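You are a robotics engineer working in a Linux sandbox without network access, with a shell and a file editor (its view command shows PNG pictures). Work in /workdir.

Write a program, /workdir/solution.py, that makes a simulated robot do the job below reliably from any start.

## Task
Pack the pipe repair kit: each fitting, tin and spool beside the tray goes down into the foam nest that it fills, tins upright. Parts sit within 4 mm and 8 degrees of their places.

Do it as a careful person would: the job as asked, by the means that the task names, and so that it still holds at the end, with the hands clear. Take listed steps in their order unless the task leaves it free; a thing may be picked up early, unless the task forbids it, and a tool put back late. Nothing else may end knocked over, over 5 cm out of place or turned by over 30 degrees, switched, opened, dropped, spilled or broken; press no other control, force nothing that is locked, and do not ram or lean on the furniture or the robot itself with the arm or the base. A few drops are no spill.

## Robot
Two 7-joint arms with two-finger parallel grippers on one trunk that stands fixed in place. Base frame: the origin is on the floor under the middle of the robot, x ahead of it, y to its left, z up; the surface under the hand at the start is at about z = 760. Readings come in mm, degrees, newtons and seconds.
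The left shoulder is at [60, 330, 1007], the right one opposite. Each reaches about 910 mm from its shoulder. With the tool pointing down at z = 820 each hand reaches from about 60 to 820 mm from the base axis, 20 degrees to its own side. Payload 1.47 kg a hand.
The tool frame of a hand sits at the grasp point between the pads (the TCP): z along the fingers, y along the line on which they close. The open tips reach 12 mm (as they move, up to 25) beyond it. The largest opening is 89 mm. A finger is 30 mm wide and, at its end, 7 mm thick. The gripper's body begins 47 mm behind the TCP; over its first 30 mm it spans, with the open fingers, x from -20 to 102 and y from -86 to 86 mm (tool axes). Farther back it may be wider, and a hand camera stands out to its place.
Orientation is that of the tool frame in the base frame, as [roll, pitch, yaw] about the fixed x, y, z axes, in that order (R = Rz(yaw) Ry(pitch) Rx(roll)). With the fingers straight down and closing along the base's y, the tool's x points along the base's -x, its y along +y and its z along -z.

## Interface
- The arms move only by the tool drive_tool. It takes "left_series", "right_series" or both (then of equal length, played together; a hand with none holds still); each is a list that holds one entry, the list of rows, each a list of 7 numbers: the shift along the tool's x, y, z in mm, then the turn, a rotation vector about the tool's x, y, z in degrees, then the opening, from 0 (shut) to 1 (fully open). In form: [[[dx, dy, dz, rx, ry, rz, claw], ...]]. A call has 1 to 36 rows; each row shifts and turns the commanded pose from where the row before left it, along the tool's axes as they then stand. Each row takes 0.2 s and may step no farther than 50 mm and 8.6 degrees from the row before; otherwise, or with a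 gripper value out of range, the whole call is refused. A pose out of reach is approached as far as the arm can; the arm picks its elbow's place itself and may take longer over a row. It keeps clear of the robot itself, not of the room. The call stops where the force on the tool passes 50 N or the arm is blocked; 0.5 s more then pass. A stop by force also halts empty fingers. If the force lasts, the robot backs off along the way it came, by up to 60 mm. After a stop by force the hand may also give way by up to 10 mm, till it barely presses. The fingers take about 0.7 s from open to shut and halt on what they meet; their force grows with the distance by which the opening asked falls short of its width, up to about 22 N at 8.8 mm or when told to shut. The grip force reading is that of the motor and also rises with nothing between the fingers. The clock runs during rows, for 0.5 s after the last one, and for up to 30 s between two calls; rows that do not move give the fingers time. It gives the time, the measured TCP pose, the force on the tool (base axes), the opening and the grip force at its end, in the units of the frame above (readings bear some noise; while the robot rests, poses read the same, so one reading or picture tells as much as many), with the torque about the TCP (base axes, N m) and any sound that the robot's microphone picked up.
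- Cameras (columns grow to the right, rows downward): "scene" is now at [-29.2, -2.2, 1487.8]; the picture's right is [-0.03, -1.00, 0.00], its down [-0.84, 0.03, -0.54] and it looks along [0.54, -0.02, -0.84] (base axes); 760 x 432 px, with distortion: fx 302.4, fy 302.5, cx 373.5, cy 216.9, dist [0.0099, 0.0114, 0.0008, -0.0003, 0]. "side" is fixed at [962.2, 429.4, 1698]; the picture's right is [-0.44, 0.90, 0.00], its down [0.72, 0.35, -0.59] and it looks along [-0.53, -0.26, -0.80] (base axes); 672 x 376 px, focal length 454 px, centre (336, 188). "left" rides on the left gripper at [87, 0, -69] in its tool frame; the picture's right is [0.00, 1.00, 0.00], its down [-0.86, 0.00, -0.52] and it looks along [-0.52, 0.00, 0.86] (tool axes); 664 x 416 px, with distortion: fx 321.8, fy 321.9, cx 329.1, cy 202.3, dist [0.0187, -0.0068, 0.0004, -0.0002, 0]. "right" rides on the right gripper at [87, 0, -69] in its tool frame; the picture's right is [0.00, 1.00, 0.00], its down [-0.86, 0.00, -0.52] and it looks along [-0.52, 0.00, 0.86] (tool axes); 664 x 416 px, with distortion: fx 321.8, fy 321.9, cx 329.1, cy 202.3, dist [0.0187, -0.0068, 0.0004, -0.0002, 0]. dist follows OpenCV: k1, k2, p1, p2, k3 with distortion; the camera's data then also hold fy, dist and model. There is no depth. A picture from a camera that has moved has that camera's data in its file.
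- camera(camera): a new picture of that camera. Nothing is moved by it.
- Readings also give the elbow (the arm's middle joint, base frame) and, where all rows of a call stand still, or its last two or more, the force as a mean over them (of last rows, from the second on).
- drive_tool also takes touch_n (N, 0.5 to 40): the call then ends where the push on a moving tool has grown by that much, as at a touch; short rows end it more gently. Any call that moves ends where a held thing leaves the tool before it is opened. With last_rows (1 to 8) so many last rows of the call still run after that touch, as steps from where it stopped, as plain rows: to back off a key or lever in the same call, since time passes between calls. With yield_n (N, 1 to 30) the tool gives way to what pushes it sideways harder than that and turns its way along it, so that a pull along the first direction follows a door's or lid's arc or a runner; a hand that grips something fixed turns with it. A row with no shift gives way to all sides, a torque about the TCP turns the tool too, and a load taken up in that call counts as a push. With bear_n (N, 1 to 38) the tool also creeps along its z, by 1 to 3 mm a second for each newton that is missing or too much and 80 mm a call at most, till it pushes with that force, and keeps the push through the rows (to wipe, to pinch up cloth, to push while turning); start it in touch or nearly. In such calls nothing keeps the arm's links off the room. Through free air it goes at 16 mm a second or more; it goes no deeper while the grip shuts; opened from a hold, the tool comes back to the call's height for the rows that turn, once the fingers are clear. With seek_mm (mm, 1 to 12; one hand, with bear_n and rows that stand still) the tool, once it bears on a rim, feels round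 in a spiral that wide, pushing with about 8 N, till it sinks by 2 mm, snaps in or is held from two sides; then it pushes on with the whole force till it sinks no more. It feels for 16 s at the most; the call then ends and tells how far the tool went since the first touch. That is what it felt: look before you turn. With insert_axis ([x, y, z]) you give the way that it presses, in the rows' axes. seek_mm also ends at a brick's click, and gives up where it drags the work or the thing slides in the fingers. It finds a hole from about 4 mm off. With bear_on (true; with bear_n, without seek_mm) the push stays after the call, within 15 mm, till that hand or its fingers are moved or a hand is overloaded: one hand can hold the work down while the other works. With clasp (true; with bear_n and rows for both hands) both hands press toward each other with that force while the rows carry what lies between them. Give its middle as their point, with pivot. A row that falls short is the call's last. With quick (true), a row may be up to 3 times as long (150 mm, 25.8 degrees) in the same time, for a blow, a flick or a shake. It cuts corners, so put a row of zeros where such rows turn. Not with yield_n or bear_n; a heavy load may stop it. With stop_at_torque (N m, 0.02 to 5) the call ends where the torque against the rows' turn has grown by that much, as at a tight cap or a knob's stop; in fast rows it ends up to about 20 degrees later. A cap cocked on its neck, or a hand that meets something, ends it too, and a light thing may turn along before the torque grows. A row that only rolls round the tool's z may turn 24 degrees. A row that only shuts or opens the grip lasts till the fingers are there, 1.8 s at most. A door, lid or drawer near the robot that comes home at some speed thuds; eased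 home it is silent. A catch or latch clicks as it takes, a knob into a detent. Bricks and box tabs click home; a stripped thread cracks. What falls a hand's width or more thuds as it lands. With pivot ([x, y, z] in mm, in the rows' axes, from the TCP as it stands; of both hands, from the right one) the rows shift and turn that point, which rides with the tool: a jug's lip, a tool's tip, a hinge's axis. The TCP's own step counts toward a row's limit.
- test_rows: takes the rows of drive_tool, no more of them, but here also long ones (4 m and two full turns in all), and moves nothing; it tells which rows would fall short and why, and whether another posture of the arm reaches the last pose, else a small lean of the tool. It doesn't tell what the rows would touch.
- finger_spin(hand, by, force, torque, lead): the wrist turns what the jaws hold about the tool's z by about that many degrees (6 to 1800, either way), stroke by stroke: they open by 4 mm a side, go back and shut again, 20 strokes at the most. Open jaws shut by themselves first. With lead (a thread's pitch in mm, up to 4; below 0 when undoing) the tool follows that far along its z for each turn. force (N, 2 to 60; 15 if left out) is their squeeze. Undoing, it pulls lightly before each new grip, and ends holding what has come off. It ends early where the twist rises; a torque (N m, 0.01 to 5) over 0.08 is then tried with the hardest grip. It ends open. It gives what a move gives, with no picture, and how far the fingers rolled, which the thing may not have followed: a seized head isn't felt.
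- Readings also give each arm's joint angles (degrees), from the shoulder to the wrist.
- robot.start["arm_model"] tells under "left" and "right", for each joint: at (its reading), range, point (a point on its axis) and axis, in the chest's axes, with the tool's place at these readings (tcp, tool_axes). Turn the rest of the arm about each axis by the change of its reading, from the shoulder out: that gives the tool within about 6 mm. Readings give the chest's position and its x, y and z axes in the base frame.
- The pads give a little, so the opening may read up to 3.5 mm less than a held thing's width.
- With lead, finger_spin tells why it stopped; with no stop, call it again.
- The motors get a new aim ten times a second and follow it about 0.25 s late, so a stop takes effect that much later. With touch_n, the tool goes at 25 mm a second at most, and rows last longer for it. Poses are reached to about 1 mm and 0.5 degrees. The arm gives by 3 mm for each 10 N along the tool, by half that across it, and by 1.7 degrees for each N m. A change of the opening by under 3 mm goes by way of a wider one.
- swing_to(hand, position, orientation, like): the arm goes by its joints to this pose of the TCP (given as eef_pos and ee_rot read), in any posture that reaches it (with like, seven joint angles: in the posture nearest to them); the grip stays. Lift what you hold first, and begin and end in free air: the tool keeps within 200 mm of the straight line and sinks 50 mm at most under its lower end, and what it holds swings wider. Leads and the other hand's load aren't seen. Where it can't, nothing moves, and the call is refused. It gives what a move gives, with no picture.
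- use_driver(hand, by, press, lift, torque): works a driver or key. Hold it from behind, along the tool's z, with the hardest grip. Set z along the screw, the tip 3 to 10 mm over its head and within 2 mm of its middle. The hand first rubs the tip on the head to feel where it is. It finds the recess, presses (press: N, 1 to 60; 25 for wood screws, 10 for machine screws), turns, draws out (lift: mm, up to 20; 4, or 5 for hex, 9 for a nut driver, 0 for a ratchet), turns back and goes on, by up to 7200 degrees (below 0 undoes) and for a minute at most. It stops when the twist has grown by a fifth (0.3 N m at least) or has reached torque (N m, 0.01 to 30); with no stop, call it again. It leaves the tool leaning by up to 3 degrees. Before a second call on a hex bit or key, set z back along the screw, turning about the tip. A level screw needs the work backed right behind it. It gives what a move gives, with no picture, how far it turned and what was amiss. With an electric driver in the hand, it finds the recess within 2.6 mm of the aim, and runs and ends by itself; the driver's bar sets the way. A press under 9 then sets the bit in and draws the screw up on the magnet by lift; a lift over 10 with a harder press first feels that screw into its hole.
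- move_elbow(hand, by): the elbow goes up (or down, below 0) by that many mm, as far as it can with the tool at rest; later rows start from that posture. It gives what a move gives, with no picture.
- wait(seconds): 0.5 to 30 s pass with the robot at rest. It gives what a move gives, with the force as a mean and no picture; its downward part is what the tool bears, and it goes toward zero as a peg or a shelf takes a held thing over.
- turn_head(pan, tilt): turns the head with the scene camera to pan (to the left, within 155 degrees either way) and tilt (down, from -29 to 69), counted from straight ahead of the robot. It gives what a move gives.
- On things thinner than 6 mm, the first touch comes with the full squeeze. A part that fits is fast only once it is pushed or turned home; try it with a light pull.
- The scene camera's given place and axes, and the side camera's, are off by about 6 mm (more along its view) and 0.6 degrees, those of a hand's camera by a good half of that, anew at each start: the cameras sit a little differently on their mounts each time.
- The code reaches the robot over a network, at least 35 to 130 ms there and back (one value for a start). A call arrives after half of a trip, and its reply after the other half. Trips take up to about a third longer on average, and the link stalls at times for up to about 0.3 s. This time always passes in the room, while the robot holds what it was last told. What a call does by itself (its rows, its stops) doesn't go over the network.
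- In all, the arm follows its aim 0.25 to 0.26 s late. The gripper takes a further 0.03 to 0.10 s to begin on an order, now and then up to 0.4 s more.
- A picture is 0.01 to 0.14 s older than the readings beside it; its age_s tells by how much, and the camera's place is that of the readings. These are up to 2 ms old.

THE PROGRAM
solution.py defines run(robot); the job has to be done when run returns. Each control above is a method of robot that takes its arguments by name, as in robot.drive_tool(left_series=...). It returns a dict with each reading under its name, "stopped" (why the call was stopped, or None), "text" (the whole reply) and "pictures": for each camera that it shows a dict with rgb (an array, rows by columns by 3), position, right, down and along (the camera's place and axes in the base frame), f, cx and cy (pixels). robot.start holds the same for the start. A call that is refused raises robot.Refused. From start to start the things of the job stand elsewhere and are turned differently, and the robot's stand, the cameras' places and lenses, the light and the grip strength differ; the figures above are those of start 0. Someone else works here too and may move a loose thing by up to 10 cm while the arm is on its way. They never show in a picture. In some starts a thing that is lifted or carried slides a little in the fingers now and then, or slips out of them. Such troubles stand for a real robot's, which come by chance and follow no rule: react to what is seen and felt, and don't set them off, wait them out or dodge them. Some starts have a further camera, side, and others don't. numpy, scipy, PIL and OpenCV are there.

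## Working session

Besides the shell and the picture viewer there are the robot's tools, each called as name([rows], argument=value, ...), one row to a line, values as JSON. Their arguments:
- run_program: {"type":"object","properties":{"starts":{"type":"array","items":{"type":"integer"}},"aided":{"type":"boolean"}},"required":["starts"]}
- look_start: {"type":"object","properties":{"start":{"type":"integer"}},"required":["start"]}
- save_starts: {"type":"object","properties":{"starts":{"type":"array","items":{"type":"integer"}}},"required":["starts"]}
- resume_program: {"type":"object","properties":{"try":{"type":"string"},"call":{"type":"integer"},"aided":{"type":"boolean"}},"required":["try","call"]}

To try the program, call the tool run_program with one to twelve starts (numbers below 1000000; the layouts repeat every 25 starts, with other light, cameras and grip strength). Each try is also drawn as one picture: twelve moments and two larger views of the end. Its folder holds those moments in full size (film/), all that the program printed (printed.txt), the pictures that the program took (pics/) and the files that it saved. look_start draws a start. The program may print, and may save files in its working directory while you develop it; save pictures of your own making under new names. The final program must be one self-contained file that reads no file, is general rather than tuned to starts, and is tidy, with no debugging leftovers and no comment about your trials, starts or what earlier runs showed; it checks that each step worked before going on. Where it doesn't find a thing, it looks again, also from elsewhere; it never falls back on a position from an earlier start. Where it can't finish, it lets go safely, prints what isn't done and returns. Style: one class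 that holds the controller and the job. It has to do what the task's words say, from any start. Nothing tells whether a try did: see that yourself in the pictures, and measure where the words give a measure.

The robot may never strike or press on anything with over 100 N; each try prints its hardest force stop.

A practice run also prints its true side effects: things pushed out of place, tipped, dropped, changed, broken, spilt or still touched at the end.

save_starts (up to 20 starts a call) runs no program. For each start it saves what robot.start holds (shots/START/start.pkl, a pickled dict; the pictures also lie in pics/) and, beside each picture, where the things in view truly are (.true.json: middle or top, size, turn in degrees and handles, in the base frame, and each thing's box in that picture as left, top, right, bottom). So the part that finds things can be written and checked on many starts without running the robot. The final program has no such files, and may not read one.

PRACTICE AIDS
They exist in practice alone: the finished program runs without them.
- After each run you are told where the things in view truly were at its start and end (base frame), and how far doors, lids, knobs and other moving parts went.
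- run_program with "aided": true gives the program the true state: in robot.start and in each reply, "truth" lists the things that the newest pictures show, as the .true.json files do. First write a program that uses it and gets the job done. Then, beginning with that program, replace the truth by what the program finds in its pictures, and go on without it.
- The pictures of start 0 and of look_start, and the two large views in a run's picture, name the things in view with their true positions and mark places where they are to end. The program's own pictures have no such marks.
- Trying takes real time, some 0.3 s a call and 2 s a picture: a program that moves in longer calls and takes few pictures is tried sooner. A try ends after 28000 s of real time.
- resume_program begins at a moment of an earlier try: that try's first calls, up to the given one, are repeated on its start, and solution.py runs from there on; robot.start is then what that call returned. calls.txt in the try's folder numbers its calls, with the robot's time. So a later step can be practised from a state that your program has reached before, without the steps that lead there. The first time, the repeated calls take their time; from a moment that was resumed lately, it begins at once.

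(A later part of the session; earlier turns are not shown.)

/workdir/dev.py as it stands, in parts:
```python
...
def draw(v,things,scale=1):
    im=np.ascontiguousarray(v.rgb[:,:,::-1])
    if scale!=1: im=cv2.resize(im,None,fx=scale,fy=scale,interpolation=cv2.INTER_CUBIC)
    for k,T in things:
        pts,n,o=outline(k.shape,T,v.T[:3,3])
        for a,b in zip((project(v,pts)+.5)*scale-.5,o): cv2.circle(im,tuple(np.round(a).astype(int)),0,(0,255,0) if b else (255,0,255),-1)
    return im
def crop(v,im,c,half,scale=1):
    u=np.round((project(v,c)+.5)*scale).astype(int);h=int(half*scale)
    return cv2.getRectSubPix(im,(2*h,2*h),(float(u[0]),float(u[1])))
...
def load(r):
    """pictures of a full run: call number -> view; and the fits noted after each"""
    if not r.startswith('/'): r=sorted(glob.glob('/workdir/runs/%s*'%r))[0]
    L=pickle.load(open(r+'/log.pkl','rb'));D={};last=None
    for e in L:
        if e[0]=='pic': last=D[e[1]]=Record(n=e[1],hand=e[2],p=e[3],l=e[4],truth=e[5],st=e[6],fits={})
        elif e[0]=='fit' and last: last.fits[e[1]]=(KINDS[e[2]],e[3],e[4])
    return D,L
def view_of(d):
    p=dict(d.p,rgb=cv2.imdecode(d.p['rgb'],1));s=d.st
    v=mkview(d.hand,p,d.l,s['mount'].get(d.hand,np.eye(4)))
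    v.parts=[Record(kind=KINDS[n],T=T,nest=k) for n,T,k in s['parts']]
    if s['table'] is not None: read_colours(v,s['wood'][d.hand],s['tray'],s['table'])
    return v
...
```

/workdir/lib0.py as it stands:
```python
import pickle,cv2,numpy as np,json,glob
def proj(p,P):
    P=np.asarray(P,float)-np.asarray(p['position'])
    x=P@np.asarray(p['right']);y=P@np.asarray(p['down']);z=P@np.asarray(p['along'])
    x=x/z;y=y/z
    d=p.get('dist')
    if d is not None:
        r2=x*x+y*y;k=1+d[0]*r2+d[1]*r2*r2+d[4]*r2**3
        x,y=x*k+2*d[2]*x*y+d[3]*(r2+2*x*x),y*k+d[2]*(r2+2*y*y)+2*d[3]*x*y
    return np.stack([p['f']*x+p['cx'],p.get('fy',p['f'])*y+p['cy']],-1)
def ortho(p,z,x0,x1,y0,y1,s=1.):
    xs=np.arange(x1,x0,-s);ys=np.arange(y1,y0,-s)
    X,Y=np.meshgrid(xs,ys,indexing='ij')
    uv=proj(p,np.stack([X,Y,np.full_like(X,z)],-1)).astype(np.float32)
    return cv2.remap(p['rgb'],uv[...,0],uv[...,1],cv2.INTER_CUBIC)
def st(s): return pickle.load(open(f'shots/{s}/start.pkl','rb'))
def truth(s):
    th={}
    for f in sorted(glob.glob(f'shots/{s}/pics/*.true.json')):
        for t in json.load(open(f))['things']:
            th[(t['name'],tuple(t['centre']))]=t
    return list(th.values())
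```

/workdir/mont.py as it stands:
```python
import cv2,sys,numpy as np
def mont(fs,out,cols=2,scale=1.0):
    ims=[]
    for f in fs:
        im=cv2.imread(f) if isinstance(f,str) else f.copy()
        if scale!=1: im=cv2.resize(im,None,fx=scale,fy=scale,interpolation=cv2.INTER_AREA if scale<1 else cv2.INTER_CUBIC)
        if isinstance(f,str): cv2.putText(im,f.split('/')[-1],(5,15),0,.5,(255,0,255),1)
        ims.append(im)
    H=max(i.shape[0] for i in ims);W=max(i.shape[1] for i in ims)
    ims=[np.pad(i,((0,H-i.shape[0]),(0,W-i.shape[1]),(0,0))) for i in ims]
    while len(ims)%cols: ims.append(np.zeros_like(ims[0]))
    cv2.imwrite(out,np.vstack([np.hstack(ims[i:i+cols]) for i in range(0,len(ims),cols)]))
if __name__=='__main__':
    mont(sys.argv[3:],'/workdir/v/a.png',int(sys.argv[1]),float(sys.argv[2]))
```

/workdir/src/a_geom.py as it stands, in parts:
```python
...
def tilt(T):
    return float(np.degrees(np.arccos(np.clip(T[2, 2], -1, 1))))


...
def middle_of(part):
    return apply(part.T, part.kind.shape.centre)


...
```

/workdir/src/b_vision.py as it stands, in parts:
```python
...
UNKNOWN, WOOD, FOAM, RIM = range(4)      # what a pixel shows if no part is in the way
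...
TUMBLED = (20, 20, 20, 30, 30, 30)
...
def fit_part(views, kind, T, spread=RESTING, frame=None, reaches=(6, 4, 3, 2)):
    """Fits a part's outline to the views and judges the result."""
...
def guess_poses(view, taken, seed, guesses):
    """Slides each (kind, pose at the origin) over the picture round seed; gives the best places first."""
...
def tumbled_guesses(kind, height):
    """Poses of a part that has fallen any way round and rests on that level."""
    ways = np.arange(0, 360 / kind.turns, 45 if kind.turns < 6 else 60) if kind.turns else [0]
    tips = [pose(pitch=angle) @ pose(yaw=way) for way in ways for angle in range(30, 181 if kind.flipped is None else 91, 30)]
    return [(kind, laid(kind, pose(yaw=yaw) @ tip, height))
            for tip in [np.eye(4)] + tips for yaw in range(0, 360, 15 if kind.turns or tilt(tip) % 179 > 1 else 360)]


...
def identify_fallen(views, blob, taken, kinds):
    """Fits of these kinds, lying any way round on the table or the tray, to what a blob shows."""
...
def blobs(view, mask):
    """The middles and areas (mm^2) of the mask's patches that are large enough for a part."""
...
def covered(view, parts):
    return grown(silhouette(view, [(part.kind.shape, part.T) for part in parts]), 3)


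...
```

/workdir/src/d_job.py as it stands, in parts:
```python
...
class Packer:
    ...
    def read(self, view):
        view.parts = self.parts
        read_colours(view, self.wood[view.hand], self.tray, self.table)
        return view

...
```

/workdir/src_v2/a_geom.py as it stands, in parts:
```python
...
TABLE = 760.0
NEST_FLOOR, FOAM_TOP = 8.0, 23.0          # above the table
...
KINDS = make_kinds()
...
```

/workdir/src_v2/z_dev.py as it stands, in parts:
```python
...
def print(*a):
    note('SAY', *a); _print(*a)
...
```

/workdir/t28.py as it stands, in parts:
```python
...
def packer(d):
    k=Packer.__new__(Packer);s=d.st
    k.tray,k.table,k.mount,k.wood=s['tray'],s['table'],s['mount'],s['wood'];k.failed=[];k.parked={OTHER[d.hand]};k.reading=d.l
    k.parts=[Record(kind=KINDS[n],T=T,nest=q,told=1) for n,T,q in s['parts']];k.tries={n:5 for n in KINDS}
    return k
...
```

```bash
cd /workdir && cat src/c_arm.py src/y_drop.py src/z_dev.py t28.py sm.sh
```

```text
# ------------------------------------------------------------------ the arms

HANDS = ("left", "right")
SIDE = {"left": 1, "right": -1}
OTHER = {"left": "right", "right": "left"}
SHOULDER = {hand: np.array([60.0, 330.0 * SIDE[hand], 1007.0]) for hand in HANDS}
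CAMERA, CAMERA_PITCH = np.array([87.0, 0.0, -69.0]), 31.0
DOWN = pose(roll=180)
SWING_HEIGHT = TABLE + 165


def tool_pose(at, yaw, lean=0.0):
    """Fingers down, the camera on the side of yaw; with lean the fingers point toward that side."""
    return pose(at, yaw, -lean) @ DOWN


def viewpoint(target, yaw, lean, distance, above=0.0):
    """The tool pose from which the hand's camera sees the target, by that angle above its picture's middle."""
    return tool_pose(target, yaw, lean) @ pose(-CAMERA - distance * pose(pitch=above - CAMERA_PITCH)[:3, 2])


def tool_yaw(tool):
    return heading(tool[:, 1]) + 90


def lean_of(tool):
    return 180 - tilt(tool)


def azimuth(hand, point):
    return heading(point - SHOULDER[hand])


def shoulder_distance(point):
    return min(norm(point[:2] - shoulder[:2]) for shoulder in SHOULDER.values())


def wrist_turn(hand, tool):
    return wrap(tool_yaw(tool) - azimuth(hand, tool[:3, 3]))


def in_reach(hand, tool):
    """Whether the wrist that carries the tool is neither too far from the shoulder nor too near, nor bent too far."""
    flange = apply(tool, (0, 0, -247)) - SHOULDER[hand]
    wrist = norm(flange - 76 * unit(flange - (flange @ tool[:3, 2]) * tool[:3, 2]))
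    outward = tool[:2, 2] @ unit(tool[:2, 3] - SHOULDER[hand][:2])
    return ((140 if lean_of(tool) < 30 else 260) < wrist < 640 and outward > -0.5
            and abs(wrist_turn(hand, tool)) < (150 if wrist > 200 else 100))


def path(hand, start, goal, stride):
    """Poses on the straight way to the goal, along which the wrist stays clear of its stop."""
    turns = wrist_turn(hand, start), wrist_turn(hand, goal)
    leans = [pose(yaw=-tool_yaw(T)) @ pose(-T[:3, 3]) @ T for T in (start, goal)]
    bend = untwist(inv(leans[0]) @ leans[1])
    for count in range(1, 200):
        poses = [start]
        for t in np.arange(1, count + 1) / count:
            t = 0.5 * t + 0.5 * t * t * (3 - 2 * t)
            at = start[:3, 3] + t * (goal[:3, 3] - start[:3, 3])
            poses.append(pose(at, azimuth(hand, at) + turns[0] + t * (turns[1] - turns[0])) @ leans[0] @ twist(t * bend))
        steps = np.array([untwist(inv(a) @ b) for a, b in zip(poses, poses[1:])])
        if norm(steps[:, :3], axis=1).max() <= stride and norm(steps[:, 3:], axis=1).max() <= 8.4:
            break
    return list(steps)


def loop(radius):
    """Steps out to a small circle across the tool, round it and back to its middle."""
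    angles = np.linspace(0, 2 * np.pi, round(6 + 4 * radius))
    points = np.pad(radius * np.column_stack([np.cos(angles), np.sin(angles)]), ((1, 1), (0, 4)))
    return list(np.diff(points, axis=0))


def twins(kind, T):
    """The poses that look the same as T; for a part that lies on its side, also those with its ends swapped."""
    ends = [np.eye(4)] + ([kind.flipped] if kind.flipped is not None and tilt(T) > 45 else [])
    return np.array([T @ end @ pose(yaw=yaw) for end in ends for yaw in np.arange(0, 360, 360 / (kind.turns or 24))])


@cache
def holds(name, leaning=False):
    """Ways to hold a kind of part, cheapest first: the tool's pose in the part's frame and the fingers' openings.

    The tool leans about the line between the pads; its tips pass that line by the depth.
    """
    kind, found = KINDS[name], []
    rises = (0, 5, -5, -10) if kind.flipped is None else (0, 5)
    variants = list(product(range(-180, 180, 10), rises, (12, 8, 5, 1, -2))) if leaning else [(0, 0, 5)]
    for x, y, closing, width, height in kind.grips:
        approach = min(width + 16, FULL_OPENING)
        corners = np.concatenate([hand_corners(np.eye(4), opening) for opening in (width, approach)])
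        for turn, (lean, rise, depth) in product((90, -90) if kind.turns % 2 else (90,), variants):
            tool = tool_pose((x, y, height + 5 + rise), closing + turn, lean) @ pose((0, 0, depth - tip_length(width)))
            cost = 2.0 * (width > kind.grips[0][3]) + abs(lean) / 60 + abs(rise) / 8 + abs(9 - depth) / 4
            found.append(Record(tool=tool, cost=cost, width=width, approach=approach, corners=corners))
    return sorted(found, key=lambda hold: hold.cost)

# ---- practice only: lets go of parts on the way, to try the recovery
DROP = dict(p=0.5, most=8)
class Packer(Packer):
    dropping = False
    def __init__(s, robot):
        super().__init__(robot); s.rng = np.random.default_rng(int(abs(sum(robot.start['right_eef_pos']) * 100)) + DROP.get('seed', 0)); s.drops = 0; s.last = None
    def carry(s, plan):
        s.dropping = s.drops < DROP['most'] and plan.part.kind.name != s.last and s.rng.random() < DROP.get(plan.part.kind.name, DROP['p']) and max(lean_of(s.aim[plan.hand]), lean_of(plan.place @ inv(plan.held))) < 25
        s.cur = plan
        if not s.dropping: s.last = None
        super().carry(plan)
    def drive(s, hand, steps, **limits):
        if not s.dropping: return super().drive(hand, steps, **limits)
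        s.dropping = False; s.drops += 1; s.last = s.cur.part.kind.name
        steps = steps[:33]
        r = int(s.rng.integers(len(steps) // 4, len(steps) - 1)); wide = min(1.0, (s.cur.width + 14) / 89)
        rows = [[*map(float, st), 0.0 if k < r else wide] for k, st in enumerate((steps + [np.zeros(6)] * 3)[:r + 3])]
        s.reading = s.robot.drive_tool(**{hand + '_series': [rows]})
        s.aim[hand] = s.tool(hand); s.claw[hand] = wide
        note('DROP', s.last, r, len(steps), s.aim[hand][:3, 3], apply(inv(s.tray), s.aim[hand][:3, 3]))
        return 'let go on purpose; the commanded pose is now the measured one'


# ---- development recorder
import pickle, time, traceback
LOG = []; NOTES = []
def note(tag, *items, frame=None):
    out = []
    items = list(items)
    if items and hasattr(items[0], 'quality') and len(items) > 1 and np.shape(items[1]) == (4, 4):
        fit, T = items[:2]
        F = pose(apply(T, fit.kind.shape.centre)) if frame is None else frame
        items[:2] = ['q%.2f s%.2f' % (fit.quality, fit.shown), untwist(inv(F) @ fit.T @ inv(T) @ F)]
        LOG.append(('fit', tag, fit.kind.name, fit.T, T))
    for x in items:
        out.append('[' + ' '.join('%.1f' % v for v in x) + ']' if isinstance(x, (np.ndarray, list)) else '%.2f' % x if isinstance(x, float) else str(x))
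    NOTES.append('%3d %s ' % (CALLS[0], tag) + ' '.join(out))
    open('notes.txt', 'a').write(NOTES[-1] + '\n')
CALLS = [0]
class Spy:
    def __init__(s, robot): s._r = robot; s.start = robot.start; s.Refused = robot.Refused; s.last = robot.start
    def __getattr__(s, name):
        def call(**kw):
            CALLS[0] += 1
            try: r = getattr(s._r, name)(**kw)
            except s.Refused as e:
                note('REFUSED', name, str(e)[:200]); raise
            if name == 'camera':
                c = kw['camera']; p = dict(r['pictures'][c]); p['rgb'] = cv2.imencode('.png', p['rgb'])[1]
                k = s.packer
                LOG.append(('pic', CALLS[0], c, p, {a: b for a, b in {**k.reading, **r}.items() if a not in ('pictures', 'arm_model')}, r.get('truth'),
                            dict(tray=k.tray, table=k.table, mount=dict(k.mount), wood=dict(k.wood), parts=[(q.kind.name, q.T, q.nest) for q in k.parts])))
            else:
                LOG.append(('call', CALLS[0], name, kw, {a: b for a, b in r.items() if a != 'pictures'}))
                if r['stopped'] and 'as much as was asked' not in r['stopped']: note('STOP', r['stopped'][:200])
            return r
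        return call
_print = print
def print(*a):
    note('SAY', *a); _print(*a)
def run(robot):
    spy = Spy(robot); spy.packer = k = Packer(spy)
    try: k.run()
    except Exception: _print(traceback.format_exc()[-1500:])
    pickle.dump(LOG, open('log.pkl', 'wb'))
# replay the searches after drops: RUN...
from dev import *
exec(open('/workdir/src/d_job.py').read())
OUT=[]
def note(tag,*a,**k):
    if tag in('found','forget','end') and '-v' in sys.argv: print('     ',tag,*[x.round(1) if isinstance(x,np.ndarray) else round(x,2) if isinstance(x,float) else x for x in a])
def packer(d):
    k=Packer.__new__(Packer);s=d.st
    k.tray,k.table,k.mount,k.wood=s['tray'],s['table'],s['mount'],s['wood'];k.failed=[];k.parked={OTHER[d.hand]};k.reading=d.l
    k.parts=[Record(kind=KINDS[n],T=T,nest=q,told=1) for n,T,q in s['parts']];k.tries={n:5 for n in KINDS}
    return k
if __name__=='__main__':
  ims=[]
  for r in [a for a in sys.argv[1:] if a[0]!='-']:
    only=None
    if ':' in r: r,only=r.split(':');only=list(map(int,only.split(',')))
    D,L=load(r);N=open(glob.glob('runs/%s*'%r)[0]+'/notes.txt').read().split('\n')
    for l in N:
        w=l.split()
        if len(w)>1 and w[1]=='DROP':
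            n0=int(w[0]);ns=[n for n in sorted(D) if n>n0][:3]
            if only and n0 not in only: continue
            k=packer(D[ns[0]]);t=time.time();vs=[view_of(D[n]) for n in ns]
            old=list(k.parts);k.update(vs);new=[p for p in k.parts if not any(p is o for o in old)];t1=time.time()-t
            o=[]
            for p in new:
                tr=[x for n in ns for x in D[n].truth if NM[x['name']]==p.kind.name and norm(x['centre']-middle_of(p))<25]
                t=time.time();pl=None if p.nest is not None else k.direct_plan([p]) or k.relay_plan(p)
                o.append('%s %s tilt %.0f q%.2f | true %s | plan %s %.1fs'%(p.kind.name,middle_of(p).round(),tilt(p.T),p.quality,tr and ((tr[0]['centre']-middle_of(p)).round(),tr[0]['tilt']),pl and (pl.hand[0],pl.nest,round(tilt(pl.place)),round(lean_of(pl.source@pl.hold.tool)),round(lean_of(pl.place@pl.hold.tool)),round(pl.hold.cost,1)),time.time()-t))
            print(r[-2:],n0,w[2],'%.1fs'%t1,wanted(k.parts),*o,flush=True)
#!/bin/bash
for r in "$@"; do for d in runs/$r*; do echo "== $d loops $(grep -c ' loop ' $d/notes.txt) plans $(grep -c PLAN $d/notes.txt)"; grep -E "DROP|SAY|MAP.*'|NEW|forget|REFUSED|PLAN.*None" $d/notes.txt | grep -v "on purpose" | cut -c1-110 | head -${N:-45}; done; done
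```

```bash
cd /workdir && sed -n 1,290p src/d_job.py
```

```text
# ------------------------------------------------------------------ the job


class Trouble(Exception):
    """A step did not work; the hand has to let go and look again."""


class Packer:
    def __init__(self, robot):
        self.robot, self.reading = robot, robot.start
        self.claw = {hand: 1.0 for hand in HANDS}
        self.aim = {hand: self.tool(hand) for hand in HANDS}
        self.mount, self.wood = {}, {}
        self.tray = self.table = None
        self.parts = []
        self.parked = set()
        self.tries = {name: 6 + 2 * sum(kind.name == name for kind, _ in NESTS) for name in KINDS}
        self.failed = []                    # the tool poses of the grips that came to nothing

    # ---- moving

    def tool(self, hand):
        return pose(self.reading[hand + "_eef_pos"], *self.reading[hand + "_ee_rot"][::-1])

    def opening(self, hand):
        return self.reading[hand + "_width"]

    def drive(self, hand, steps, **limits):
        """Plays the steps and keeps track of the commanded pose; gives the reason if they were cut short."""
        rows = [[*map(float, step), self.claw[hand]] for step in steps]
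        for first in range(0, len(rows), 36):
            self.reading = self.robot.drive_tool(**{hand + "_series": [rows[first:first + 36]]}, **limits)
            if self.reading["stopped"]:
                break
        tool, stopped = self.tool(hand), self.reading["stopped"]
        aims = list(accumulate(map(twist, steps), np.matmul, initial=self.aim[hand]))
        aim = aims[-1]
        if stopped:
            aim = min(aims, key=lambda aim: norm(aim - tool))
            aim = raised(aim, (tool - aim)[2, 3])
        tracked = norm((aim - tool)[:3, 3]) < 6 and "bear_n" not in limits and "measured" not in (stopped or "")
        self.aim[hand] = aim if tracked else tool
        return stopped

    def steps(self, hand, goals, stride):
        poses = (self.aim[hand], *goals)
        return [step for start, goal in zip(poses, poses[1:]) for step in path(hand, start, goal, stride) + [np.zeros(6)]]

    def move(self, hand, *goals, stride=45.0):
        """Goes through the poses in free air."""
        stopped = self.drive(hand, self.steps(hand, goals, stride))
        if stopped:
            raise Trouble(stopped)

    def feel(self, hand, *goals, stride=5.0, force=4.0):
        """Goes slowly through the poses; tells whether something stopped the hand on the way."""
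        return bool(self.drive(hand, self.steps(hand, goals, stride)[:-1], touch_n=force))

    def grip(self, hand, opening):
        self.claw[hand] = min(opening / FULL_OPENING, 1.0)
        self.drive(hand, [np.zeros(6)])

    def rise(self, hand, height=SWING_HEIGHT):
        below = height - self.aim[hand][2, 3]
        if below > 8:
            self.drive(hand, self.steps(hand, [raised(self.aim[hand], below)], 45))

    def swing(self, hand, goal):
        """Takes the hand to a pose high over the table, with the elbow up; tells whether it got there."""
        self.rise(hand)
        side = SIDE[hand]
        like = [-side * azimuth(hand, goal[:3, 3]), 0, 0, 115, 0, 65, side * wrist_turn(hand, goal)]
        angles = Rotation.from_matrix(goal[:3, :3]).as_euler("xyz", degrees=True)
        try:
            self.reading = self.robot.swing_to(hand=hand, position=goal[:3, 3].tolist(),
                                               orientation=angles.tolist(), like=like)
            self.aim[hand] = self.tool(hand) if self.reading["stopped"] else goal
        except self.robot.Refused:
            self.drive(hand, self.steps(hand, [goal], 45))
        return norm(untwist(inv(goal) @ self.tool(hand))) < 8

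    def park(self, hand):
        if hand not in self.parked:
            self.swing(hand, tool_pose((300, 520 * SIDE[hand], 1000), 100 * SIDE[hand]))
            self.parked.add(hand)

    def use(self, hand):
        """Clears the table for this hand."""
        self.park(OTHER[hand])
        self.parked.discard(hand)

    # ---- seeing

    def picture(self, hand):
        self.reading = {**self.reading, **self.robot.camera(camera=hand)}
        view = make_view(self.reading["pictures"][hand], self.mount.get(hand, np.eye(4)))
        view.hand = hand
        return add_hand(view, self.tool(hand), self.opening(hand))

    def read(self, view):
        view.parts = self.parts
        read_colours(view, self.wood[view.hand], self.tray, self.table)
        return view

    def look(self, hand):
        return self.read(self.picture(hand))

    def find_tray(self):
        self.tray = locate_tray([make_view(picture) for picture in self.robot.start["pictures"].values()])
        for pan in (0, 35, -35):
            if self.tray is None:
                for hand in HANDS:
                    self.park(hand)
                self.reading = self.robot.turn_head(pan=pan, tilt=55)
                self.tray = locate_tray([make_view(self.robot.camera(camera="scene")["pictures"]["scene"])])
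        return self.tray is not None

    def tour(self, hand, ahead=0):
        """Pictures of the tray from several sides and of this hand's half of the table."""
        side, middle = SIDE[hand], self.tray[:3, 3] + (ahead, 0, 0)
        stops = [(middle, -90 * side, 30, 340), (middle, 0, 0, 260), (middle, 0, 30, 350)]
        stops += [((middle[0], side * y, TABLE), 90 * side, 30, 350)
                  for y in np.linspace(180, np.clip(side * middle[1] + 450, 400, 520), 3)]
        return self.pictures(hand, [viewpoint(*stop) for stop in stops])

    def pictures(self, hand, stops):
        self.use(hand)
        self.rise(hand)
        self.grip(hand, 0)
        views = []
        for stop in stops:
            self.swing(hand, stop)
            views.append(self.picture(hand))
        return views

    def survey(self):
        """Calibrates both cameras on the tray, then maps the table and the parts."""
        views = []
        for hand in HANDS:
            tour = self.tour(hand)
            rough = locate_tray(tour)
            self.tray, self.mount[hand], _ = calibrate(tour, self.tray if rough is None else rough)
            self.wood[hand] = wood_colour(tour, self.tray)
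            views += tour
        self.table = table_outline(views, self.wood, self.tray)
        find_parts([self.read(view) for view in views], self.parts)

    def tray_in(self, views, tray):
        """The tray's pose near the given one as the views show it, and whether they show it clearly."""
        hidden = [view.finger_mask | grown(covered(view, self.parts), 4) for view in views]

        def measure(T, reach):
            return [tray_edges(view, T, mask, reach) for view, mask in zip(views, hidden)]

        tray = align(measure, tray, tray, (3, 3, 0.3, 0.05, 0.05, 0.5), (10, 6, 3, 2))
        note("tray", untwist(inv(self.tray) @ tray)[[0, 1, 5]], support(measure(tray, 3)))
        return tray, support(measure(tray, 3)) > 0.35

    def follow_tray(self, views):
        """Keeps up with a tray that has been moved, and with the parts in it."""
        tray, clear = self.tray_in(views, self.tray)
        if not clear:
            rough = locate_tray(views)
            if rough is not None:
                tray, clear = self.tray_in(views, self.tray_in(views, rough)[0])
        if clear:
            tray = pose((*tray[:2, 3], TABLE), heading(tray[:, 0]))
            for part in self.parts:
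                if part.nest is not None:
                    part.T = tray @ inv(self.tray) @ part.T
            self.tray = tray

    def forget(self, part):
        self.parts[:] = [other for other in self.parts if other is not part]

    def update(self, views):
        """Brings the map in line with the views: drops what they don't show and looks for what is missing."""
        self.follow_tray(views)
        views = [self.read(view) for view in views]
        for packed in (False, True):
            count = len(self.parts)
            for part in [part for part in self.parts if packed == (part.nest is not None)]:
                fit = fit_part(views, part.kind, part.T, NESTED if packed else RESTING)
                if fit.shown > 0.9:
                    part.T = settled(part.kind, fit.T)
                    if (fit.support if packed else fit.quality) < 0.42:
                        note("forget", part.kind.name, middle_of(part), fit.quality, fit.support, fit.shown)
                        self.forget(part)
            if not packed or len(self.parts) < count:
                find_parts(views, self.parts, fallen=True)
        for part in self.parts:
            if not hasattr(part, "told"): part.told = note("NEW", part.kind.name, middle_of(part), tilt(part.T), part.quality)
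            part.nest = nest_of(self.tray, part.kind, part.T)
        note("MAP", len(self.parts), sum(p.nest is not None for p in self.parts), str(wanted(self.parts)))

    def search(self, hand, point, distance=300):
        """Looks at a place from several sides."""
        stops = [viewpoint((*point[:2], TABLE + FOAM_TOP), azimuth(hand, point) + turn, lean, distance, 13)
                 for turn, lean in ((90, 0), (0, 0), (-90, 0), (0, 45), (45, 40), (-45, 40))]
        stops = [stop for stop in stops if in_reach(hand, stop)][:3]
        if stops:
            self.update(self.pictures(hand, stops))

    def sweep(self, ahead):
        """Looks over the whole table again if a part is missing."""
        for hand in self.hands():
            if wanted(self.parts):
                self.update(self.tour(hand, ahead))

    # ---- planning

    def hands(self):
        """The hand at work first."""
        return sorted(HANDS, key=lambda hand: hand in self.parked)

    def stances(self, hand, places, hold, in_nest=False):
        """Of the poses that a part may have, those in which the arm gets to the hold over table and tray."""
        tools = places @ hold.tool
        good = (tools[:, 2, 2] < -np.cos(np.radians(15 if in_nest else 76))) & (abs(tools[:, 2, 1]) < 0.5)
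        if not in_nest:
            corners = hold.corners @ tools[good, :3, :3].transpose(0, 2, 1) + tools[good, None, :3, 3]
            good[good] = (corners[..., 2] > TABLE + np.where(on_tray(self.tray, corners), FOAM_TOP, 1.5)).all(axis=1)
        return (place for place, tool in zip(places[good], tools[good])
                if in_reach(hand, tool) and in_reach(hand, raised(tool, 60)))

    def clear(self, hand, part, places, hold, in_nest=False):
        """(cost, place, the wrist's turn) for those of the places where the hand touches nothing else."""
        opening, room = (hold.width + 7, 0.5) if in_nest else (hold.approach, 2.0)
        clouds = [apply(other.T, other.kind.shape.cloud) for other in self.parts if other is not part]
        points = np.concatenate(clouds + [apply(raised(self.tray, -1000 * in_nest), TRAY_SHAPE.cloud)])
        found = []
        for place in places:
            tool = place @ hold.tool
            gap, turn = hand_gap(tool, opening, points), wrist_turn(hand, tool)
            if gap > room:
                failures = sum(norm(untwist(inv(tool) @ other)) < 25 for other in self.failed)
                cost = 1.5 * max(room + 7 - gap, 0) + abs(turn) / 200 + 8 * abs(tool[2, 1]) + 3 * failures
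                found.append((cost, place, turn))
        return found

    def plans(self, hand, part, targets, leaning=False):
        """Some ways for the hand to take the part to one of the (nest, pose) targets."""
        found, now = [], wrist_turn(hand, self.tool(hand))
        sources, targets = twins(part.kind, part.T), [(nest, twins(part.kind, T)) for nest, T in targets]
        for hold in holds(part.kind.name, leaning):
            picks = list(self.stances(hand, sources, hold))
            if not picks or all(next(self.stances(hand, places, hold, nest is not None), None) is None
                                for nest, places in targets):
                continue
            picks = self.clear(hand, part, picks, hold)
            for nest, places in targets if picks else []:
                puts = self.clear(hand, part, self.stances(hand, places, hold, nest is not None), hold, nest is not None)
                for (pick_cost, source, pick_turn), (put_cost, place, put_turn) in product(picks, puts):
                    cost = (hold.cost + pick_cost + put_cost + abs(pick_turn - now) / 60
                            + abs(put_turn - pick_turn) / 40 + norm((place - source)[:2, 3]) / 200)
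                    found.append(Record(cost=cost, hand=hand, part=part, hold=hold, source=source, place=place, nest=nest))
            if len({id(plan.hold) for plan in found}) >= 4:
                break
        return found

    def free_nests(self, part):
        """The empty nests of the part's kind that no other part lies on."""
        nests = [(k, self.tray @ T) for k, (kind, T) in enumerate(NESTS) if kind is part.kind]
        return [(k, T) for k, T in nests if not any(
            clash(Record(kind=part.kind, T=raised(T, lift)), other)
            for other in self.parts if other is not part for lift in (0, 20))]

    def free_spots(self, part, hands):
        """A few clear places on the table that these hands reach, nearest to the part first."""
        spots = []
        for spot in sorted(level_grid(20.0, TABLE).reshape(-1, 3), key=lambda spot: norm(spot - middle_of(part))):
            if (len(spots) < 6 and all(250 < norm((spot - SHOULDER[hand])[:2]) < 670 for hand in hands)
                    and cv2.pointPolygonTest(np.float32(self.table), spot[:2], True) > part.kind.radius + 25
                    and not on_tray(self.tray, spot, part.kind.radius + 5)
                    and all(norm(other - spot) > 70 for other in spots)
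                    and all(norm((middle_of(other) - spot)[:2]) > part.kind.radius + other.kind.radius + 15
                            for other in self.parts if other is not part)):
                spots.append(spot)
        return spots

    def direct_plan(self, parts):
        for hand in self.hands():
            plans = [plan for part in parts for plan in self.plans(hand, part, self.free_nests(part))]
            if plans:
                return min(plans, key=lambda plan: plan.cost + plan.part.kind.height / 4)
        return None

    def relay_plan(self, part):
        """A way to set the part down in the open: upright if possible, else on its side or as it lies."""
        kind = part.kind
```

```bash
cd /workdir && sed -n 291,530p src/d_job.py; cat dev.py
```

```text
        rests = [[np.eye(4)]]
        if not standing(part):
            sides = [pose(pitch=90), pose(pitch=-90)] if kind.turns in (0, 6) else [pose(roll=90), pose(roll=-90)]
            rests += [[pose(yaw=yaw) @ rest for yaw in range(0, 360, 90) for rest in group]
                      for group in (sides, [pose(roll=180)])]
        for turned, shared in product(rests, (True,) if standing(part) else (True, False)):
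            plans = []
            for hand in HANDS:
                targets = [(None, laid(kind, pose(spot) @ T @ pose(-kind.shape.centre), TABLE))
                           for spot in self.free_spots(part, HANDS if shared else [hand]) for T in turned]
                plans += self.plans(hand, part, targets, leaning=True)
            if plans:
                return min(plans, key=lambda plan: plan.cost + 3 * lean_of(plan.source @ plan.hold.tool) / 60)
        return None

    def next_plan(self):
        """Fallen parts are dealt with first, then the low ones, then the tall ones."""
        loose = [part for part in self.parts if part.nest is None and self.tries[part.kind.name] > 0]
        ranks = [1 + (part.kind.height > 40) if standing(part) else 0 for part in loose]
        for rank in range(3):
            group = [part for part, its in zip(loose, ranks) if its == rank]
            plan = self.direct_plan(group)
            for part in group:
                if plan is None and (rank == 0 or self.free_nests(part)):
                    plan = self.relay_plan(part)
            if plan:
                return plan
        return None

    # ---- handling

    def holding(self, plan):
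        return plan.held is not None and abs(self.opening(plan.hand) - plan.width) < 6

    def descend(self, hand, goal, opening):
        """Goes straight to the goal, slowly once the hand is as low as the parts; tells whether it got there."""
        start = self.aim[hand]
        way = (goal - start)[:3, 3]
        room = min(hand_corners(start, opening)[:, 2].min() - (TABLE + TALLEST + 8), -way[2])
        if room > 10:
            self.move(hand, pose(-way * (1 + room / way[2])) @ goal)
        if -way[2] - room > 1:
            self.feel(hand, goal)
        return norm((self.tool(hand) - goal)[:3, 3]) < 3.5

    def pick(self, plan):
        """Grips the part and notes its pose in the tool frame."""
        hand, part, hold = plan.hand, plan.part, plan.hold
        kind, T = part.kind, plan.source
        back = hold.tool @ pose((0, 0, -140 if hold.approach > hold.width + 10 else -80))
        self.use(hand)
        if not self.swing(hand, raised(T @ back, max(SWING_HEIGHT - (T @ back)[2, 3], 0))):
            raise Trouble(f"the arm does not get over the {kind.name}")
        self.claw[hand] = hold.approach / FULL_OPENING
        if (T @ back)[2, 3] < SWING_HEIGHT - 20 and not self.descend(hand, T @ back, hold.approach):
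            raise Trouble(f"the hand met something on its way to the {kind.name}")
        fit = fit_part([self.look(hand)], kind, T, reaches=(8, 5, 3, 2))
        note("look", fit, T, fit.support)
        if max(fit.quality, fit.support) < 0.4:
            raise Trouble(f"the {kind.name} is not where it was seen")
        part.T = plan.source = T = fit.T
        if not self.descend(hand, T @ hold.tool, hold.approach):
            raise Trouble(f"the fingers met something beside the {kind.name}")
        self.grip(hand, 0)
        plan.width = self.opening(hand)
        if not -4 < plan.width - hold.width < (3 if standing(part) else 10):
            raise Trouble(f"the fingers did not close on the {kind.name}")
        view = self.look(hand)
        centred = view.tool @ inv(hold.tool)
        centred = raised(centred, (T - centred)[2, 3])
        fit = fit_held(view, kind, centred, RESTING, pose(apply(centred, kind.shape.centre), tool_yaw(view.tool)), (3, 0, 0))
        note("grip", fit, centred, fit.match, plan.width)
        if fit.match < 0.2 or norm(middle_of(fit) - apply(centred, kind.shape.centre)) > 8:
            raise Trouble(f"the {kind.name} does not sit well in the fingers")
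        part.T, plan.held = fit.T, inv(view.tool) @ fit.T

    def carry(self, plan):
        """Takes the part to just over its place, passing just over everything on the way."""
        hand, part = plan.hand, plan.part
        start, goal = self.aim[hand], plan.place @ inv(plan.held)
        if max(lean_of(start), lean_of(goal)) > 25:
            self.move(hand, raised(start, max(SWING_HEIGHT + 20 - start[2, 3], 0)))
            if not self.swing(hand, raised(goal, SWING_HEIGHT + 20 - goal[2, 3])):
                raise Trouble(f"the {part.kind.name} did not get over its place")
        else:
            way, top = goal[:2, 3] - start[:2, 3], TABLE + FOAM_TOP
            for other in self.parts:
                offset = middle_of(other)[:2] - start[:2, 3]
                aside = norm(offset - way * np.clip(offset @ way / (way @ way + 1), 0, 1))
                if other is not part and aside < other.kind.radius + max(part.kind.radius, plan.width / 2 + 20) + 15:
                    top = max(top, highest(other.kind, other.T))
            lifted = [raised(tool, top + 18 - lowest(part.kind, tool @ plan.held)) for tool in (start, goal)]
            self.move(hand, *lifted, stride=30)
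        self.feel(hand, raised(goal, 10 if plan.nest is None else NEST_DEPTH + 9))

    def sight(self, plan):
        """From one picture: how the part now sits in the fingers, and where its nest is; None if that isn't seen."""
        part = plan.part
        if not self.holding(plan):
            raise Trouble(f"the {part.kind.name} has slipped out")
        view = self.look(plan.hand)
        part.T = view.tool @ plan.held
        part.T = fit_held(view, part.kind, part.T, (3, 0.5, 4, 0.5, 3, 1), view.tool @ pose((0, 0, 15)), (0, 0, 3.5)).T
        plan.held = inv(view.tool) @ part.T
        if plan.nest is None:
            return plan.place
        tray, clear = self.tray_in([view], self.tray)
        return tray @ inv(self.tray) @ plan.place if clear else None

    def lower(self, plan, place):
        """Brings the part down, feeling round for its nest with a light push; tells whether it went in."""
        hand, goal = plan.hand, place @ inv(plan.held)
        if plan.nest is None:
            self.feel(hand, raised(goal, 6), raised(goal, -4), stride=3.0)
            return True

        def height():
            return (self.tool(hand) - goal)[2, 3]

        # A low part is home when the fingertips meet the foam; it drops the rest of the way.
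        home = max(0, TABLE + FOAM_TOP - hand_corners(goal, plan.width)[:, 2].min())
        if home > NEST_DEPTH - 3.5:
            raise Trouble(f"the {plan.part.kind.name} has slid too far into the fingers")
        entered = (home + NEST_DEPTH) / 2
        self.feel(hand, raised(goal, NEST_DEPTH + 4), raised(goal, -3), stride=3.0)
        note("down", (self.tool(hand) - goal)[:3, 3], home)
        for radius in (1.0, 2.0, 3.0):
            rim = height()
            if rim < entered or not self.holding(plan):
                break
            if rim > NEST_DEPTH + 7:
                raise Trouble(f"something lies in the way of the {plan.part.kind.name}")
            self.drive(hand, loop(radius), bear_n=3, yield_n=3)
            note("loop", radius, (self.tool(hand) - goal)[:3, 3])
            if height() < rim - 2:
                break
        if home + 2 < height() < NEST_DEPTH - 2.5:
            self.feel(hand, raised(self.aim[hand], -3 - height()), stride=3.0, force=8)
            note("push", (self.tool(hand) - goal)[:3, 3])
        return height() < entered

    def put(self, plan):
        """Lowers the part into its nest or onto the table, and lets go."""
        hand, part = plan.hand, plan.part
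        for _ in range(4):
            place = self.sight(plan)
            if place is None:
                before = self.tray
                self.rise(hand, SWING_HEIGHT + 80)
                part.T = self.tool(hand) @ plan.held
                self.follow_tray([self.picture(hand)])
                plan.place = self.tray @ inv(before) @ plan.place
                self.carry(plan)
                place = self.sight(plan)
                place = plan.place if place is None else place
            if self.lower(plan, place):
                self.grip(hand, plan.width + (14 if plan.nest is None else 7))
                part.T, part.nest, plan.held = place, plan.nest, None
                return
            self.move(hand, raised(self.aim[hand], 9))
        raise Trouble(f"the {part.kind.name} does not go down")

    def verify(self, plan):
        hand, part = plan.hand, plan.part
        self.rise(hand)
        if lean_of(self.tool(hand)) > 15 or tilt(plan.source) > 15:
            self.forget(part)
            self.search(hand, middle_of(part))
            return
        view = self.picture(hand)
        if plan.nest is not None:
            self.follow_tray([view])
        fit = fit_part([self.read(view)], part.kind, part.T, RESTING if plan.nest is None else NESTED)
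        note("seated", fit, part.T, fit.support)
        T = settled(part.kind, fit.T)
        if fit.support < 0.5 or nest_of(self.tray, part.kind, T) != plan.nest:
            raise Trouble(f"the {part.kind.name} is not seen in its place")
        part.T = T

    def put_back(self, plan):
        """Sets a part that is still in the fingers down where it was picked up."""
        plan.place, plan.nest = plan.source, None
        try:
            self.carry(plan)
            self.put(plan)
        except Trouble as trouble:
            print(trouble)
            self.feel(plan.hand, raised(self.aim[plan.hand], TABLE - self.aim[plan.hand][2, 3]))

    def handle(self, plan):
        """Takes one part to its target; if a step fails, lets go safely and looks again."""
        hand, part = plan.hand, plan.part
        note("PLAN", hand, part.kind.name, plan.nest, middle_of(part), tilt(part.T), lean_of(plan.source @ plan.hold.tool), lean_of(plan.place @ plan.hold.tool), self.reading["clock"])
        self.tries[part.kind.name] -= 1
        plan.held = None
        try:
            self.pick(plan)
            self.carry(plan)
            self.put(plan)
            self.verify(plan)
        except Trouble as trouble:
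            print(trouble)
            self.failed += [plan.source @ plan.hold.tool, plan.place @ plan.hold.tool]
            if self.holding(plan):
                self.put_back(plan)
            spot = middle_of(part)
            if plan.held is not None:
                back = plan.source[:3, 3] - self.tool(hand)[:3, 3]
                spot = self.tool(hand)[:3, 3] + back * min(1, 50 / norm(back))
            self.forget(part)
            self.grip(hand, max(plan.hold.approach, self.opening(hand)))
            self.search(hand, spot)
            self.sweep(0)

    def left_over(self):
        filled = [part.nest for part in self.parts]
        return [kind.name for k, (kind, _) in enumerate(NESTS) if k not in filled]

    def run(self):
        if self.find_tray():
            self.survey()
            note("MAP", len(self.parts), [p.quality for p in self.parts], [setattr(p, "told", 1) for p in self.parts][0])
            for ahead in (60, -60, 120):
                self.sweep(ahead)
                while plan := self.next_plan():
                    self.handle(plan)
                self.search(self.hands()[0], self.tray[:3, 3], 360)
                if not self.left_over():
                    break
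        for hand in HANDS:
            self.park(hand)
        left = self.left_over()
        print("not packed: " + ", ".join(left) if left else "all parts are in their nests")


def run(robot):
    Packer(robot).run()
import sys,time,pickle,glob,os
exec(open('/workdir/src/a_geom.py').read()+open('/workdir/src/b_vision.py').read()+open('/workdir/src/c_arm.py').read())
def note(*a,**k): pass
from lib0 import truth,st
from mont import mont
np.set_printoptions(suppress=True,precision=2,linewidth=160)
NM={'cement tin':'cement tin','primer tin':'primer tin','slip coupling':'coupling','thread tape spool':'spool','slip cross':'cross','slip tee':'tee','red-handled valve':'valve','slip elbow':'elbow','brass hex plug':'plug','pipe end cap':'cap'}
def mkview(h,p,l,mount=np.eye(4)):
    v=add_hand(make_view(p,mount),pose(l[h+'_eef_pos'],*l[h+'_ee_rot'][::-1]),l[h+'_width']);v.rgb=p['rgb'];v.hand=h
    return v
def true_parts(s):
    out=[]
    for t in truth(s%25):
        k=KINDS[NM[t['name']]];T=pose(yaw=t['yaw']);c=apply(T,k.shape.centre)
        out.append((k,pose((t['centre'][0]-c[0],t['centre'][1]-c[1],TABLE),t['yaw'])))
    return out
def draw(v,things,scale=1):
    im=np.ascontiguousarray(v.rgb[:,:,::-1])
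    if scale!=1: im=cv2.resize(im,None,fx=scale,fy=scale,interpolation=cv2.INTER_CUBIC)
    for k,T in things:
        pts,n,o=outline(k.shape,T,v.T[:3,3])
        for a,b in zip((project(v,pts)+.5)*scale-.5,o): cv2.circle(im,tuple(np.round(a).astype(int)),0,(0,255,0) if b else (255,0,255),-1)
    return im
def crop(v,im,c,half,scale=1):
    u=np.round((project(v,c)+.5)*scale).astype(int);h=int(half*scale)
    return cv2.getRectSubPix(im,(2*h,2*h),(float(u[0]),float(u[1])))
SURVEYS=sorted(glob.glob('/workdir/runs/00[67]_start*'))
def survey(r):
    L=pickle.load(open(r+'/log.pkl','rb'));V={}
    c=r+'/cal.pkl'
    if not os.path.exists(c):
        C={}
        for h in HANDS:
            vs=[mkview(*x) for x in L if x[0]==h];C[h]=calibrate(vs,locate_tray(vs))
        pickle.dump(C,open(c,'wb'))
    C=pickle.load(open(c,'rb'))
    return int(r.split('start')[1]),C['left'][0],{h:[mkview(*x,C[h][1]) for x in L if x[0]==h] for h in HANDS}
def load(r):
    """pictures of a full run: call number -> view; and the fits noted after each"""
    if not r.startswith('/'): r=sorted(glob.glob('/workdir/runs/%s*'%r))[0]
    L=pickle.load(open(r+'/log.pkl','rb'));D={};last=None
    for e in L:
        if e[0]=='pic': last=D[e[1]]=Record(n=e[1],hand=e[2],p=e[3],l=e[4],truth=e[5],st=e[6],fits={})
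        elif e[0]=='fit' and last: last.fits[e[1]]=(KINDS[e[2]],e[3],e[4])
    return D,L
def view_of(d):
    p=dict(d.p,rgb=cv2.imdecode(d.p['rgb'],1));s=d.st
    v=mkview(d.hand,p,d.l,s['mount'].get(d.hand,np.eye(4)))
    v.parts=[Record(kind=KINDS[n],T=T,nest=k) for n,T,k in s['parts']]
    if s['table'] is not None: read_colours(v,s['wood'][d.hand],s['tray'],s['table'])
    return v
def draw_edges(v,im,e,scale=1):
    if e is None: return im
    for a,g in zip((project(v,e.points)+.5)*scale-.5,agreement(e)): cv2.circle(im,tuple(np.round(a).astype(int)),1,(0,255,0) if g>.3 else (0,0,255),-1)
    return im
def recal(D):
    """recalibrate an old run with the present code"""
    ns=sorted(D);M={}
    for h in HANDS:
        vs=[mkview(h,dict(D[n].p,rgb=cv2.imdecode(D[n].p['rgb'],1)),D[n].l) for n in ns if D[n].hand==h][:6]
        tray,M[h],_=calibrate(vs,locate_tray(vs))
    for d in D.values(): d.st=dict(d.st,mount=M,tray=tray)
    return M,tray
```

```bash
cd /workdir && nproc && cat t24.py && python t28.py 013_start15:141 -v; grep -E "^1(3[0-9]|4[0-9]|5[0-9]) " runs/013_start15*/notes.txt | cut -c1-150 | head -30
```

```text
2
# crops: RUN n x y z  (repeat), gamma-lifted
from dev import *
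a=sys.argv[1:];half=int(a.pop(0));ims=[];C={}
while a:
    r,n,x,y,z=a[:5];a=a[5:]
    if r not in C: C[r]=load(r)[0]
    for k in n.split(','):
        d=C[r][int(k)];v=view_of(d);v.rgb=np.uint8(255*(v.rgb/255.)**.7);c=np.array([x,y,z],float)
        h=half/pixel_size(v,c);im=crop(v,draw(v,[],3),c,h,3);im=cv2.resize(im,(260,260),interpolation=cv2.INTER_AREA)
        cv2.putText(im,'%s %s'%(r[-2:],k),(5,15),0,.5,(255,0,255),1);ims.append(im)
mont(ims,'v/a.png',5,1)
15 141 cap 4.0s [] cap [418. -76. 788.] tilt 27 q0.70 | true [] | plan ('l', None, 0, 4, 30, 1.5) 4.5s
134 tray [0.3 0.2 -0.0] 0.80
134 MAP 18 2 []
134 PLAN right cap 0 [257.8 19.4 773.1] 0.00 0.00 0.00 241.20
136 look q0.71 s1.00 [-3.0 0.9 0.0 -0.0 -0.0 1.8]
140 tight q0.50 s1.00 [-1.4 0.4 0.0 -0.0 -0.0 0.0] 0.31
140 loose q0.51 s1.00 [-1.2 1.0 0.0 -0.0 0.0 0.5] 0.30
140 grip q0.50 s1.00 [-1.4 -0.4 0.0 -0.0 -0.0 0.0] 0.31 35.00
141 DROP cap 10 12 [421.2 -76.4 848.0] [-49.6 -147.2 88.0]
141 SAY let go on purpose; the commanded pose is now the measured one
150 tray [-0.3 -0.1 0.0] 0.78
150 found cap [422.3 -77.5 783.6] 164.98 0.84 1.67 2132.29
150 MAP 18 2 []
150 PLAN right plug 6 [275.9 -40.6 775.5] 0.00 0.00 0.00 267.00
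152 look q0.89 s1.00 [1.1 0.3 -0.0 0.0 0.0 -0.1]
156 tight q0.90 s0.74 [-1.6 -0.1 0.0 0.0 -0.0 0.3] 0.57
156 loose q0.90 s0.74 [-1.6 -0.2 0.0 -0.0 -0.0 1.0] 0.57
156 grip q0.90 s0.74 [-1.4 0.7 0.0 -0.0 -0.0 0.3] 0.57 25.10
157 DROP plug 3 9 [335.7 -33.2 855.3] [-134.7 -103.8 95.3]
157 SAY let go on purpose; the commanded pose is now the measured one
```

```bash
cd /workdir && sed -i 's/^def packer(d):/import dev; dev.note=note\ndef packer(d):/' t28.py && python t28.py 013_start15:141 -v; python - <<'E'
from dev import *
D,L=load('013_start15');print([n for n in sorted(D) if 141<n<156])
E
python t24.py 35 013_start15 146,148,150 422 -77 783
```

```text
      end 1 0.71 -0.52
      end 1 0.34 -0.5
      found cap [420.8 -78.8 788.5] 54.32 0.62 2.5 2077.81
      end 1 0.52 -0.41
      end 1 0.79 -0.33
      end 1 0.97 0.74
      found cap [417.7 -75.5 787.7] 27.17 0.7 2.33 2444.55
15 141 cap 3.8s [] cap [418. -76. 788.] tilt 27 q0.70 | true [] | plan ('l', None, 0, 4, 30, 1.5) 3.8s
[146, 148, 150, 152]
```

View /workdir/v/a.png

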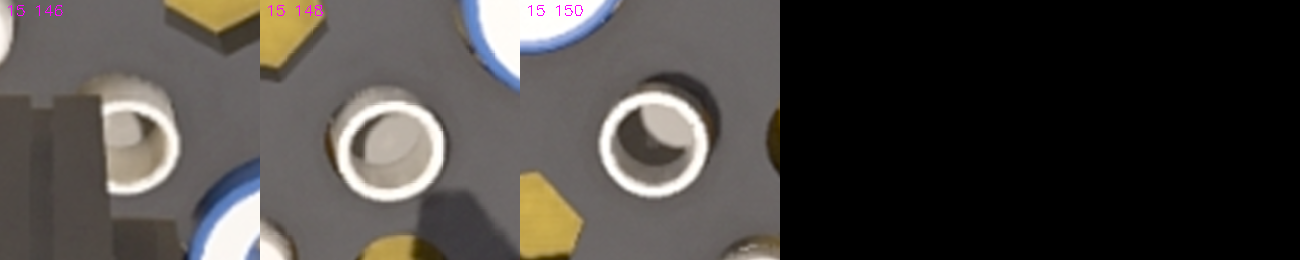

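```bash
cd /workdir && cat > t29.py <<'E'
from t28 import *
D,L=load('013_start15');k=packer(D[146]);vs=[k.read(view_of(D[n])) for n in (146,148,150)]
T=[T for n,T,q in D[152].st['parts'] if n=='cap' and tilt(T)>90][0]
f=fit_part(vs,KINDS['cap'],T,TUMBLED);print(middle_of(f),tilt(f.T),f.quality,f.score,f.support)
for v in vs:
  for b in blobs(v,(v.unusual>.5)&(v.ground>WOOD)&~covered(v,k.parts)):
    print('blob',b.place,b.area)
    g=tumbled_guesses(KINDS['cap'],TABLE+FOAM_TOP);R=guess_poses(v,covered(v,k.parts),b.middle,g)
    print([(round(s),round(tilt(T))) for s,_,T in R[:6]],[(round(s),i) for i,(s,_,T) in enumerate(R) if tilt(T)>170])
    for f in identify_fallen(vs,b,covered(v,k.parts),[KINDS['cap']]): print('  ',middle_of(f),round(tilt(f.T)),round(f.quality,2),round(f.score))
mont([crop(v,draw(v,[(KINDS['cap'],T)],4),T[:3,3],40,4) for v in vs],'v/a.png',3,1)
E
python t29.py
```

```text
[419.55 -77.25 781.89] 177.46072104996577 0.8548468012346149 2338.7071298761894 0.9920177004403539
blob [428.83 -77.31 780.  ] 384.43577137000034
[(88, 150), (88, 150), (87, 150), (87, 150), (87, 150), (87, 150)] [(85, 9)]
   [419.85 -76.9  781.8 ] 179 0.85 2331
   [418.55 -76.4  782.72] 171 0.84 2307
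   [419.38 -80.48 782.09] 133 0.52 1512
   [416.18 -78.57 792.31] 124 0.58 1763
   [420.41 -72.64 788.72] 49 0.55 1791
   [417.18 -74.37 796.01] 56 0.52 1692
   [416.18 -76.53 791.32] 120 0.59 1812
   [421.14 -75.84 786.85] 18 0.8 2388
   [418.75 -79.2  785.1 ] 120 0.66 2233
   [421.56 -78.54 785.38] 134 0.57 1765
   [418.59 -75.44 786.64] 22 0.82 2526
   [419.54 -78.28 781.32] 88 0.69 1879
   [420.35 -79.37 787.25] 26 0.73 2356
   [418.41 -79.11 786.35] 28 0.75 2340
blob [388.78 145.1  780.  ] 233.81262211862173
[(28, 120), (24, 120), (22, 150), (21, 120), (20, 120), (20, 150)] [(2, 28)]
   [425.1  135.33 782.56] 119 0.13 -367
   [428.49 127.46 798.89] 95 0.08 -763
   [427.09 124.81 792.2 ] 165 0.11 -580
blob [418.06 -81.49 780.  ] 760.0826075546206
[(242, 90), (240, 90), (240, 90), (239, 120), (239, 30), (239, 90)] [(186, 115)]
   [420.05 -78.14 782.22] 87 0.64 1774
   [416.25 -78.26 789.21] 119 0.56 1690
   [419.28 -75.48 786.66] 15 0.81 2432
   [423.25 -77.44 790.03] 104 0.55 1701
   [417.69 -75.53 787.71] 27 0.7 2445
   [418.07 -79.14 784.7 ] 118 0.65 2058
   [416.9  -76.15 788.36] 32 0.67 2312
   [418.8  -79.35 786.46] 28 0.75 2378
   [415.99 -77.71 792.36] 118 0.59 1763
   [417.76 -79.16 785.5 ] 103 0.63 1991
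   [421.48 -79.29 787.22] 41 0.63 2030
   [422.02 -75.09 789.08] 103 0.5 1501
   [421.47 -77.63 786.6 ] 18 0.82 2387
   [422.07 -75.6  789.38] 65 0.51 1641
blob [417.68 -75.43 780.  ] 536.0849821689643
[(181, 90), (180, 90), (178, 90), (178, 90), (178, 120), (177, 90)] [(141, 81)]
   [421.01 -78.16 783.54] 90 0.68 2046
   [416.26 -78.33 792.23] 121 0.59 1804
   [416.92 -74.03 794.72] 128 0.58 1729
   [421.97 -78.75 787.1 ] 106 0.58 1832
   [419.05 -80.28 788.95] 102 0.61 1895
   [416.16 -76.27 791.63] 121 0.6 1842
   [419.61 -73.4  791.64] 115 0.52 1555
   [418.21 -75.66 795.12] 88 0.49 1580
   [423.61 -74.44 794.43] 120 0.49 1350
   [416.87 -78.85 787.14] 116 0.59 1805
   [416.4  -75.72 791.55] 122 0.59 1852
   [421.19 -77.19 785.36] 56 0.6 1996
   [423.47 -77.06 789.92] 113 0.54 1649
   [420.79 -78.79 788.54] 54 0.62 2078
blob [387.03 144.69 780.  ] 347.42723083476835
[(9, 150), (9, 120), (8, 150), (7, 150), (7, 120), (7, 150)] [(5, 10)]
   [427.   131.06 792.02] 146 0.1 -562
   [424.97 135.3  781.81] 99 0.13 -340
```

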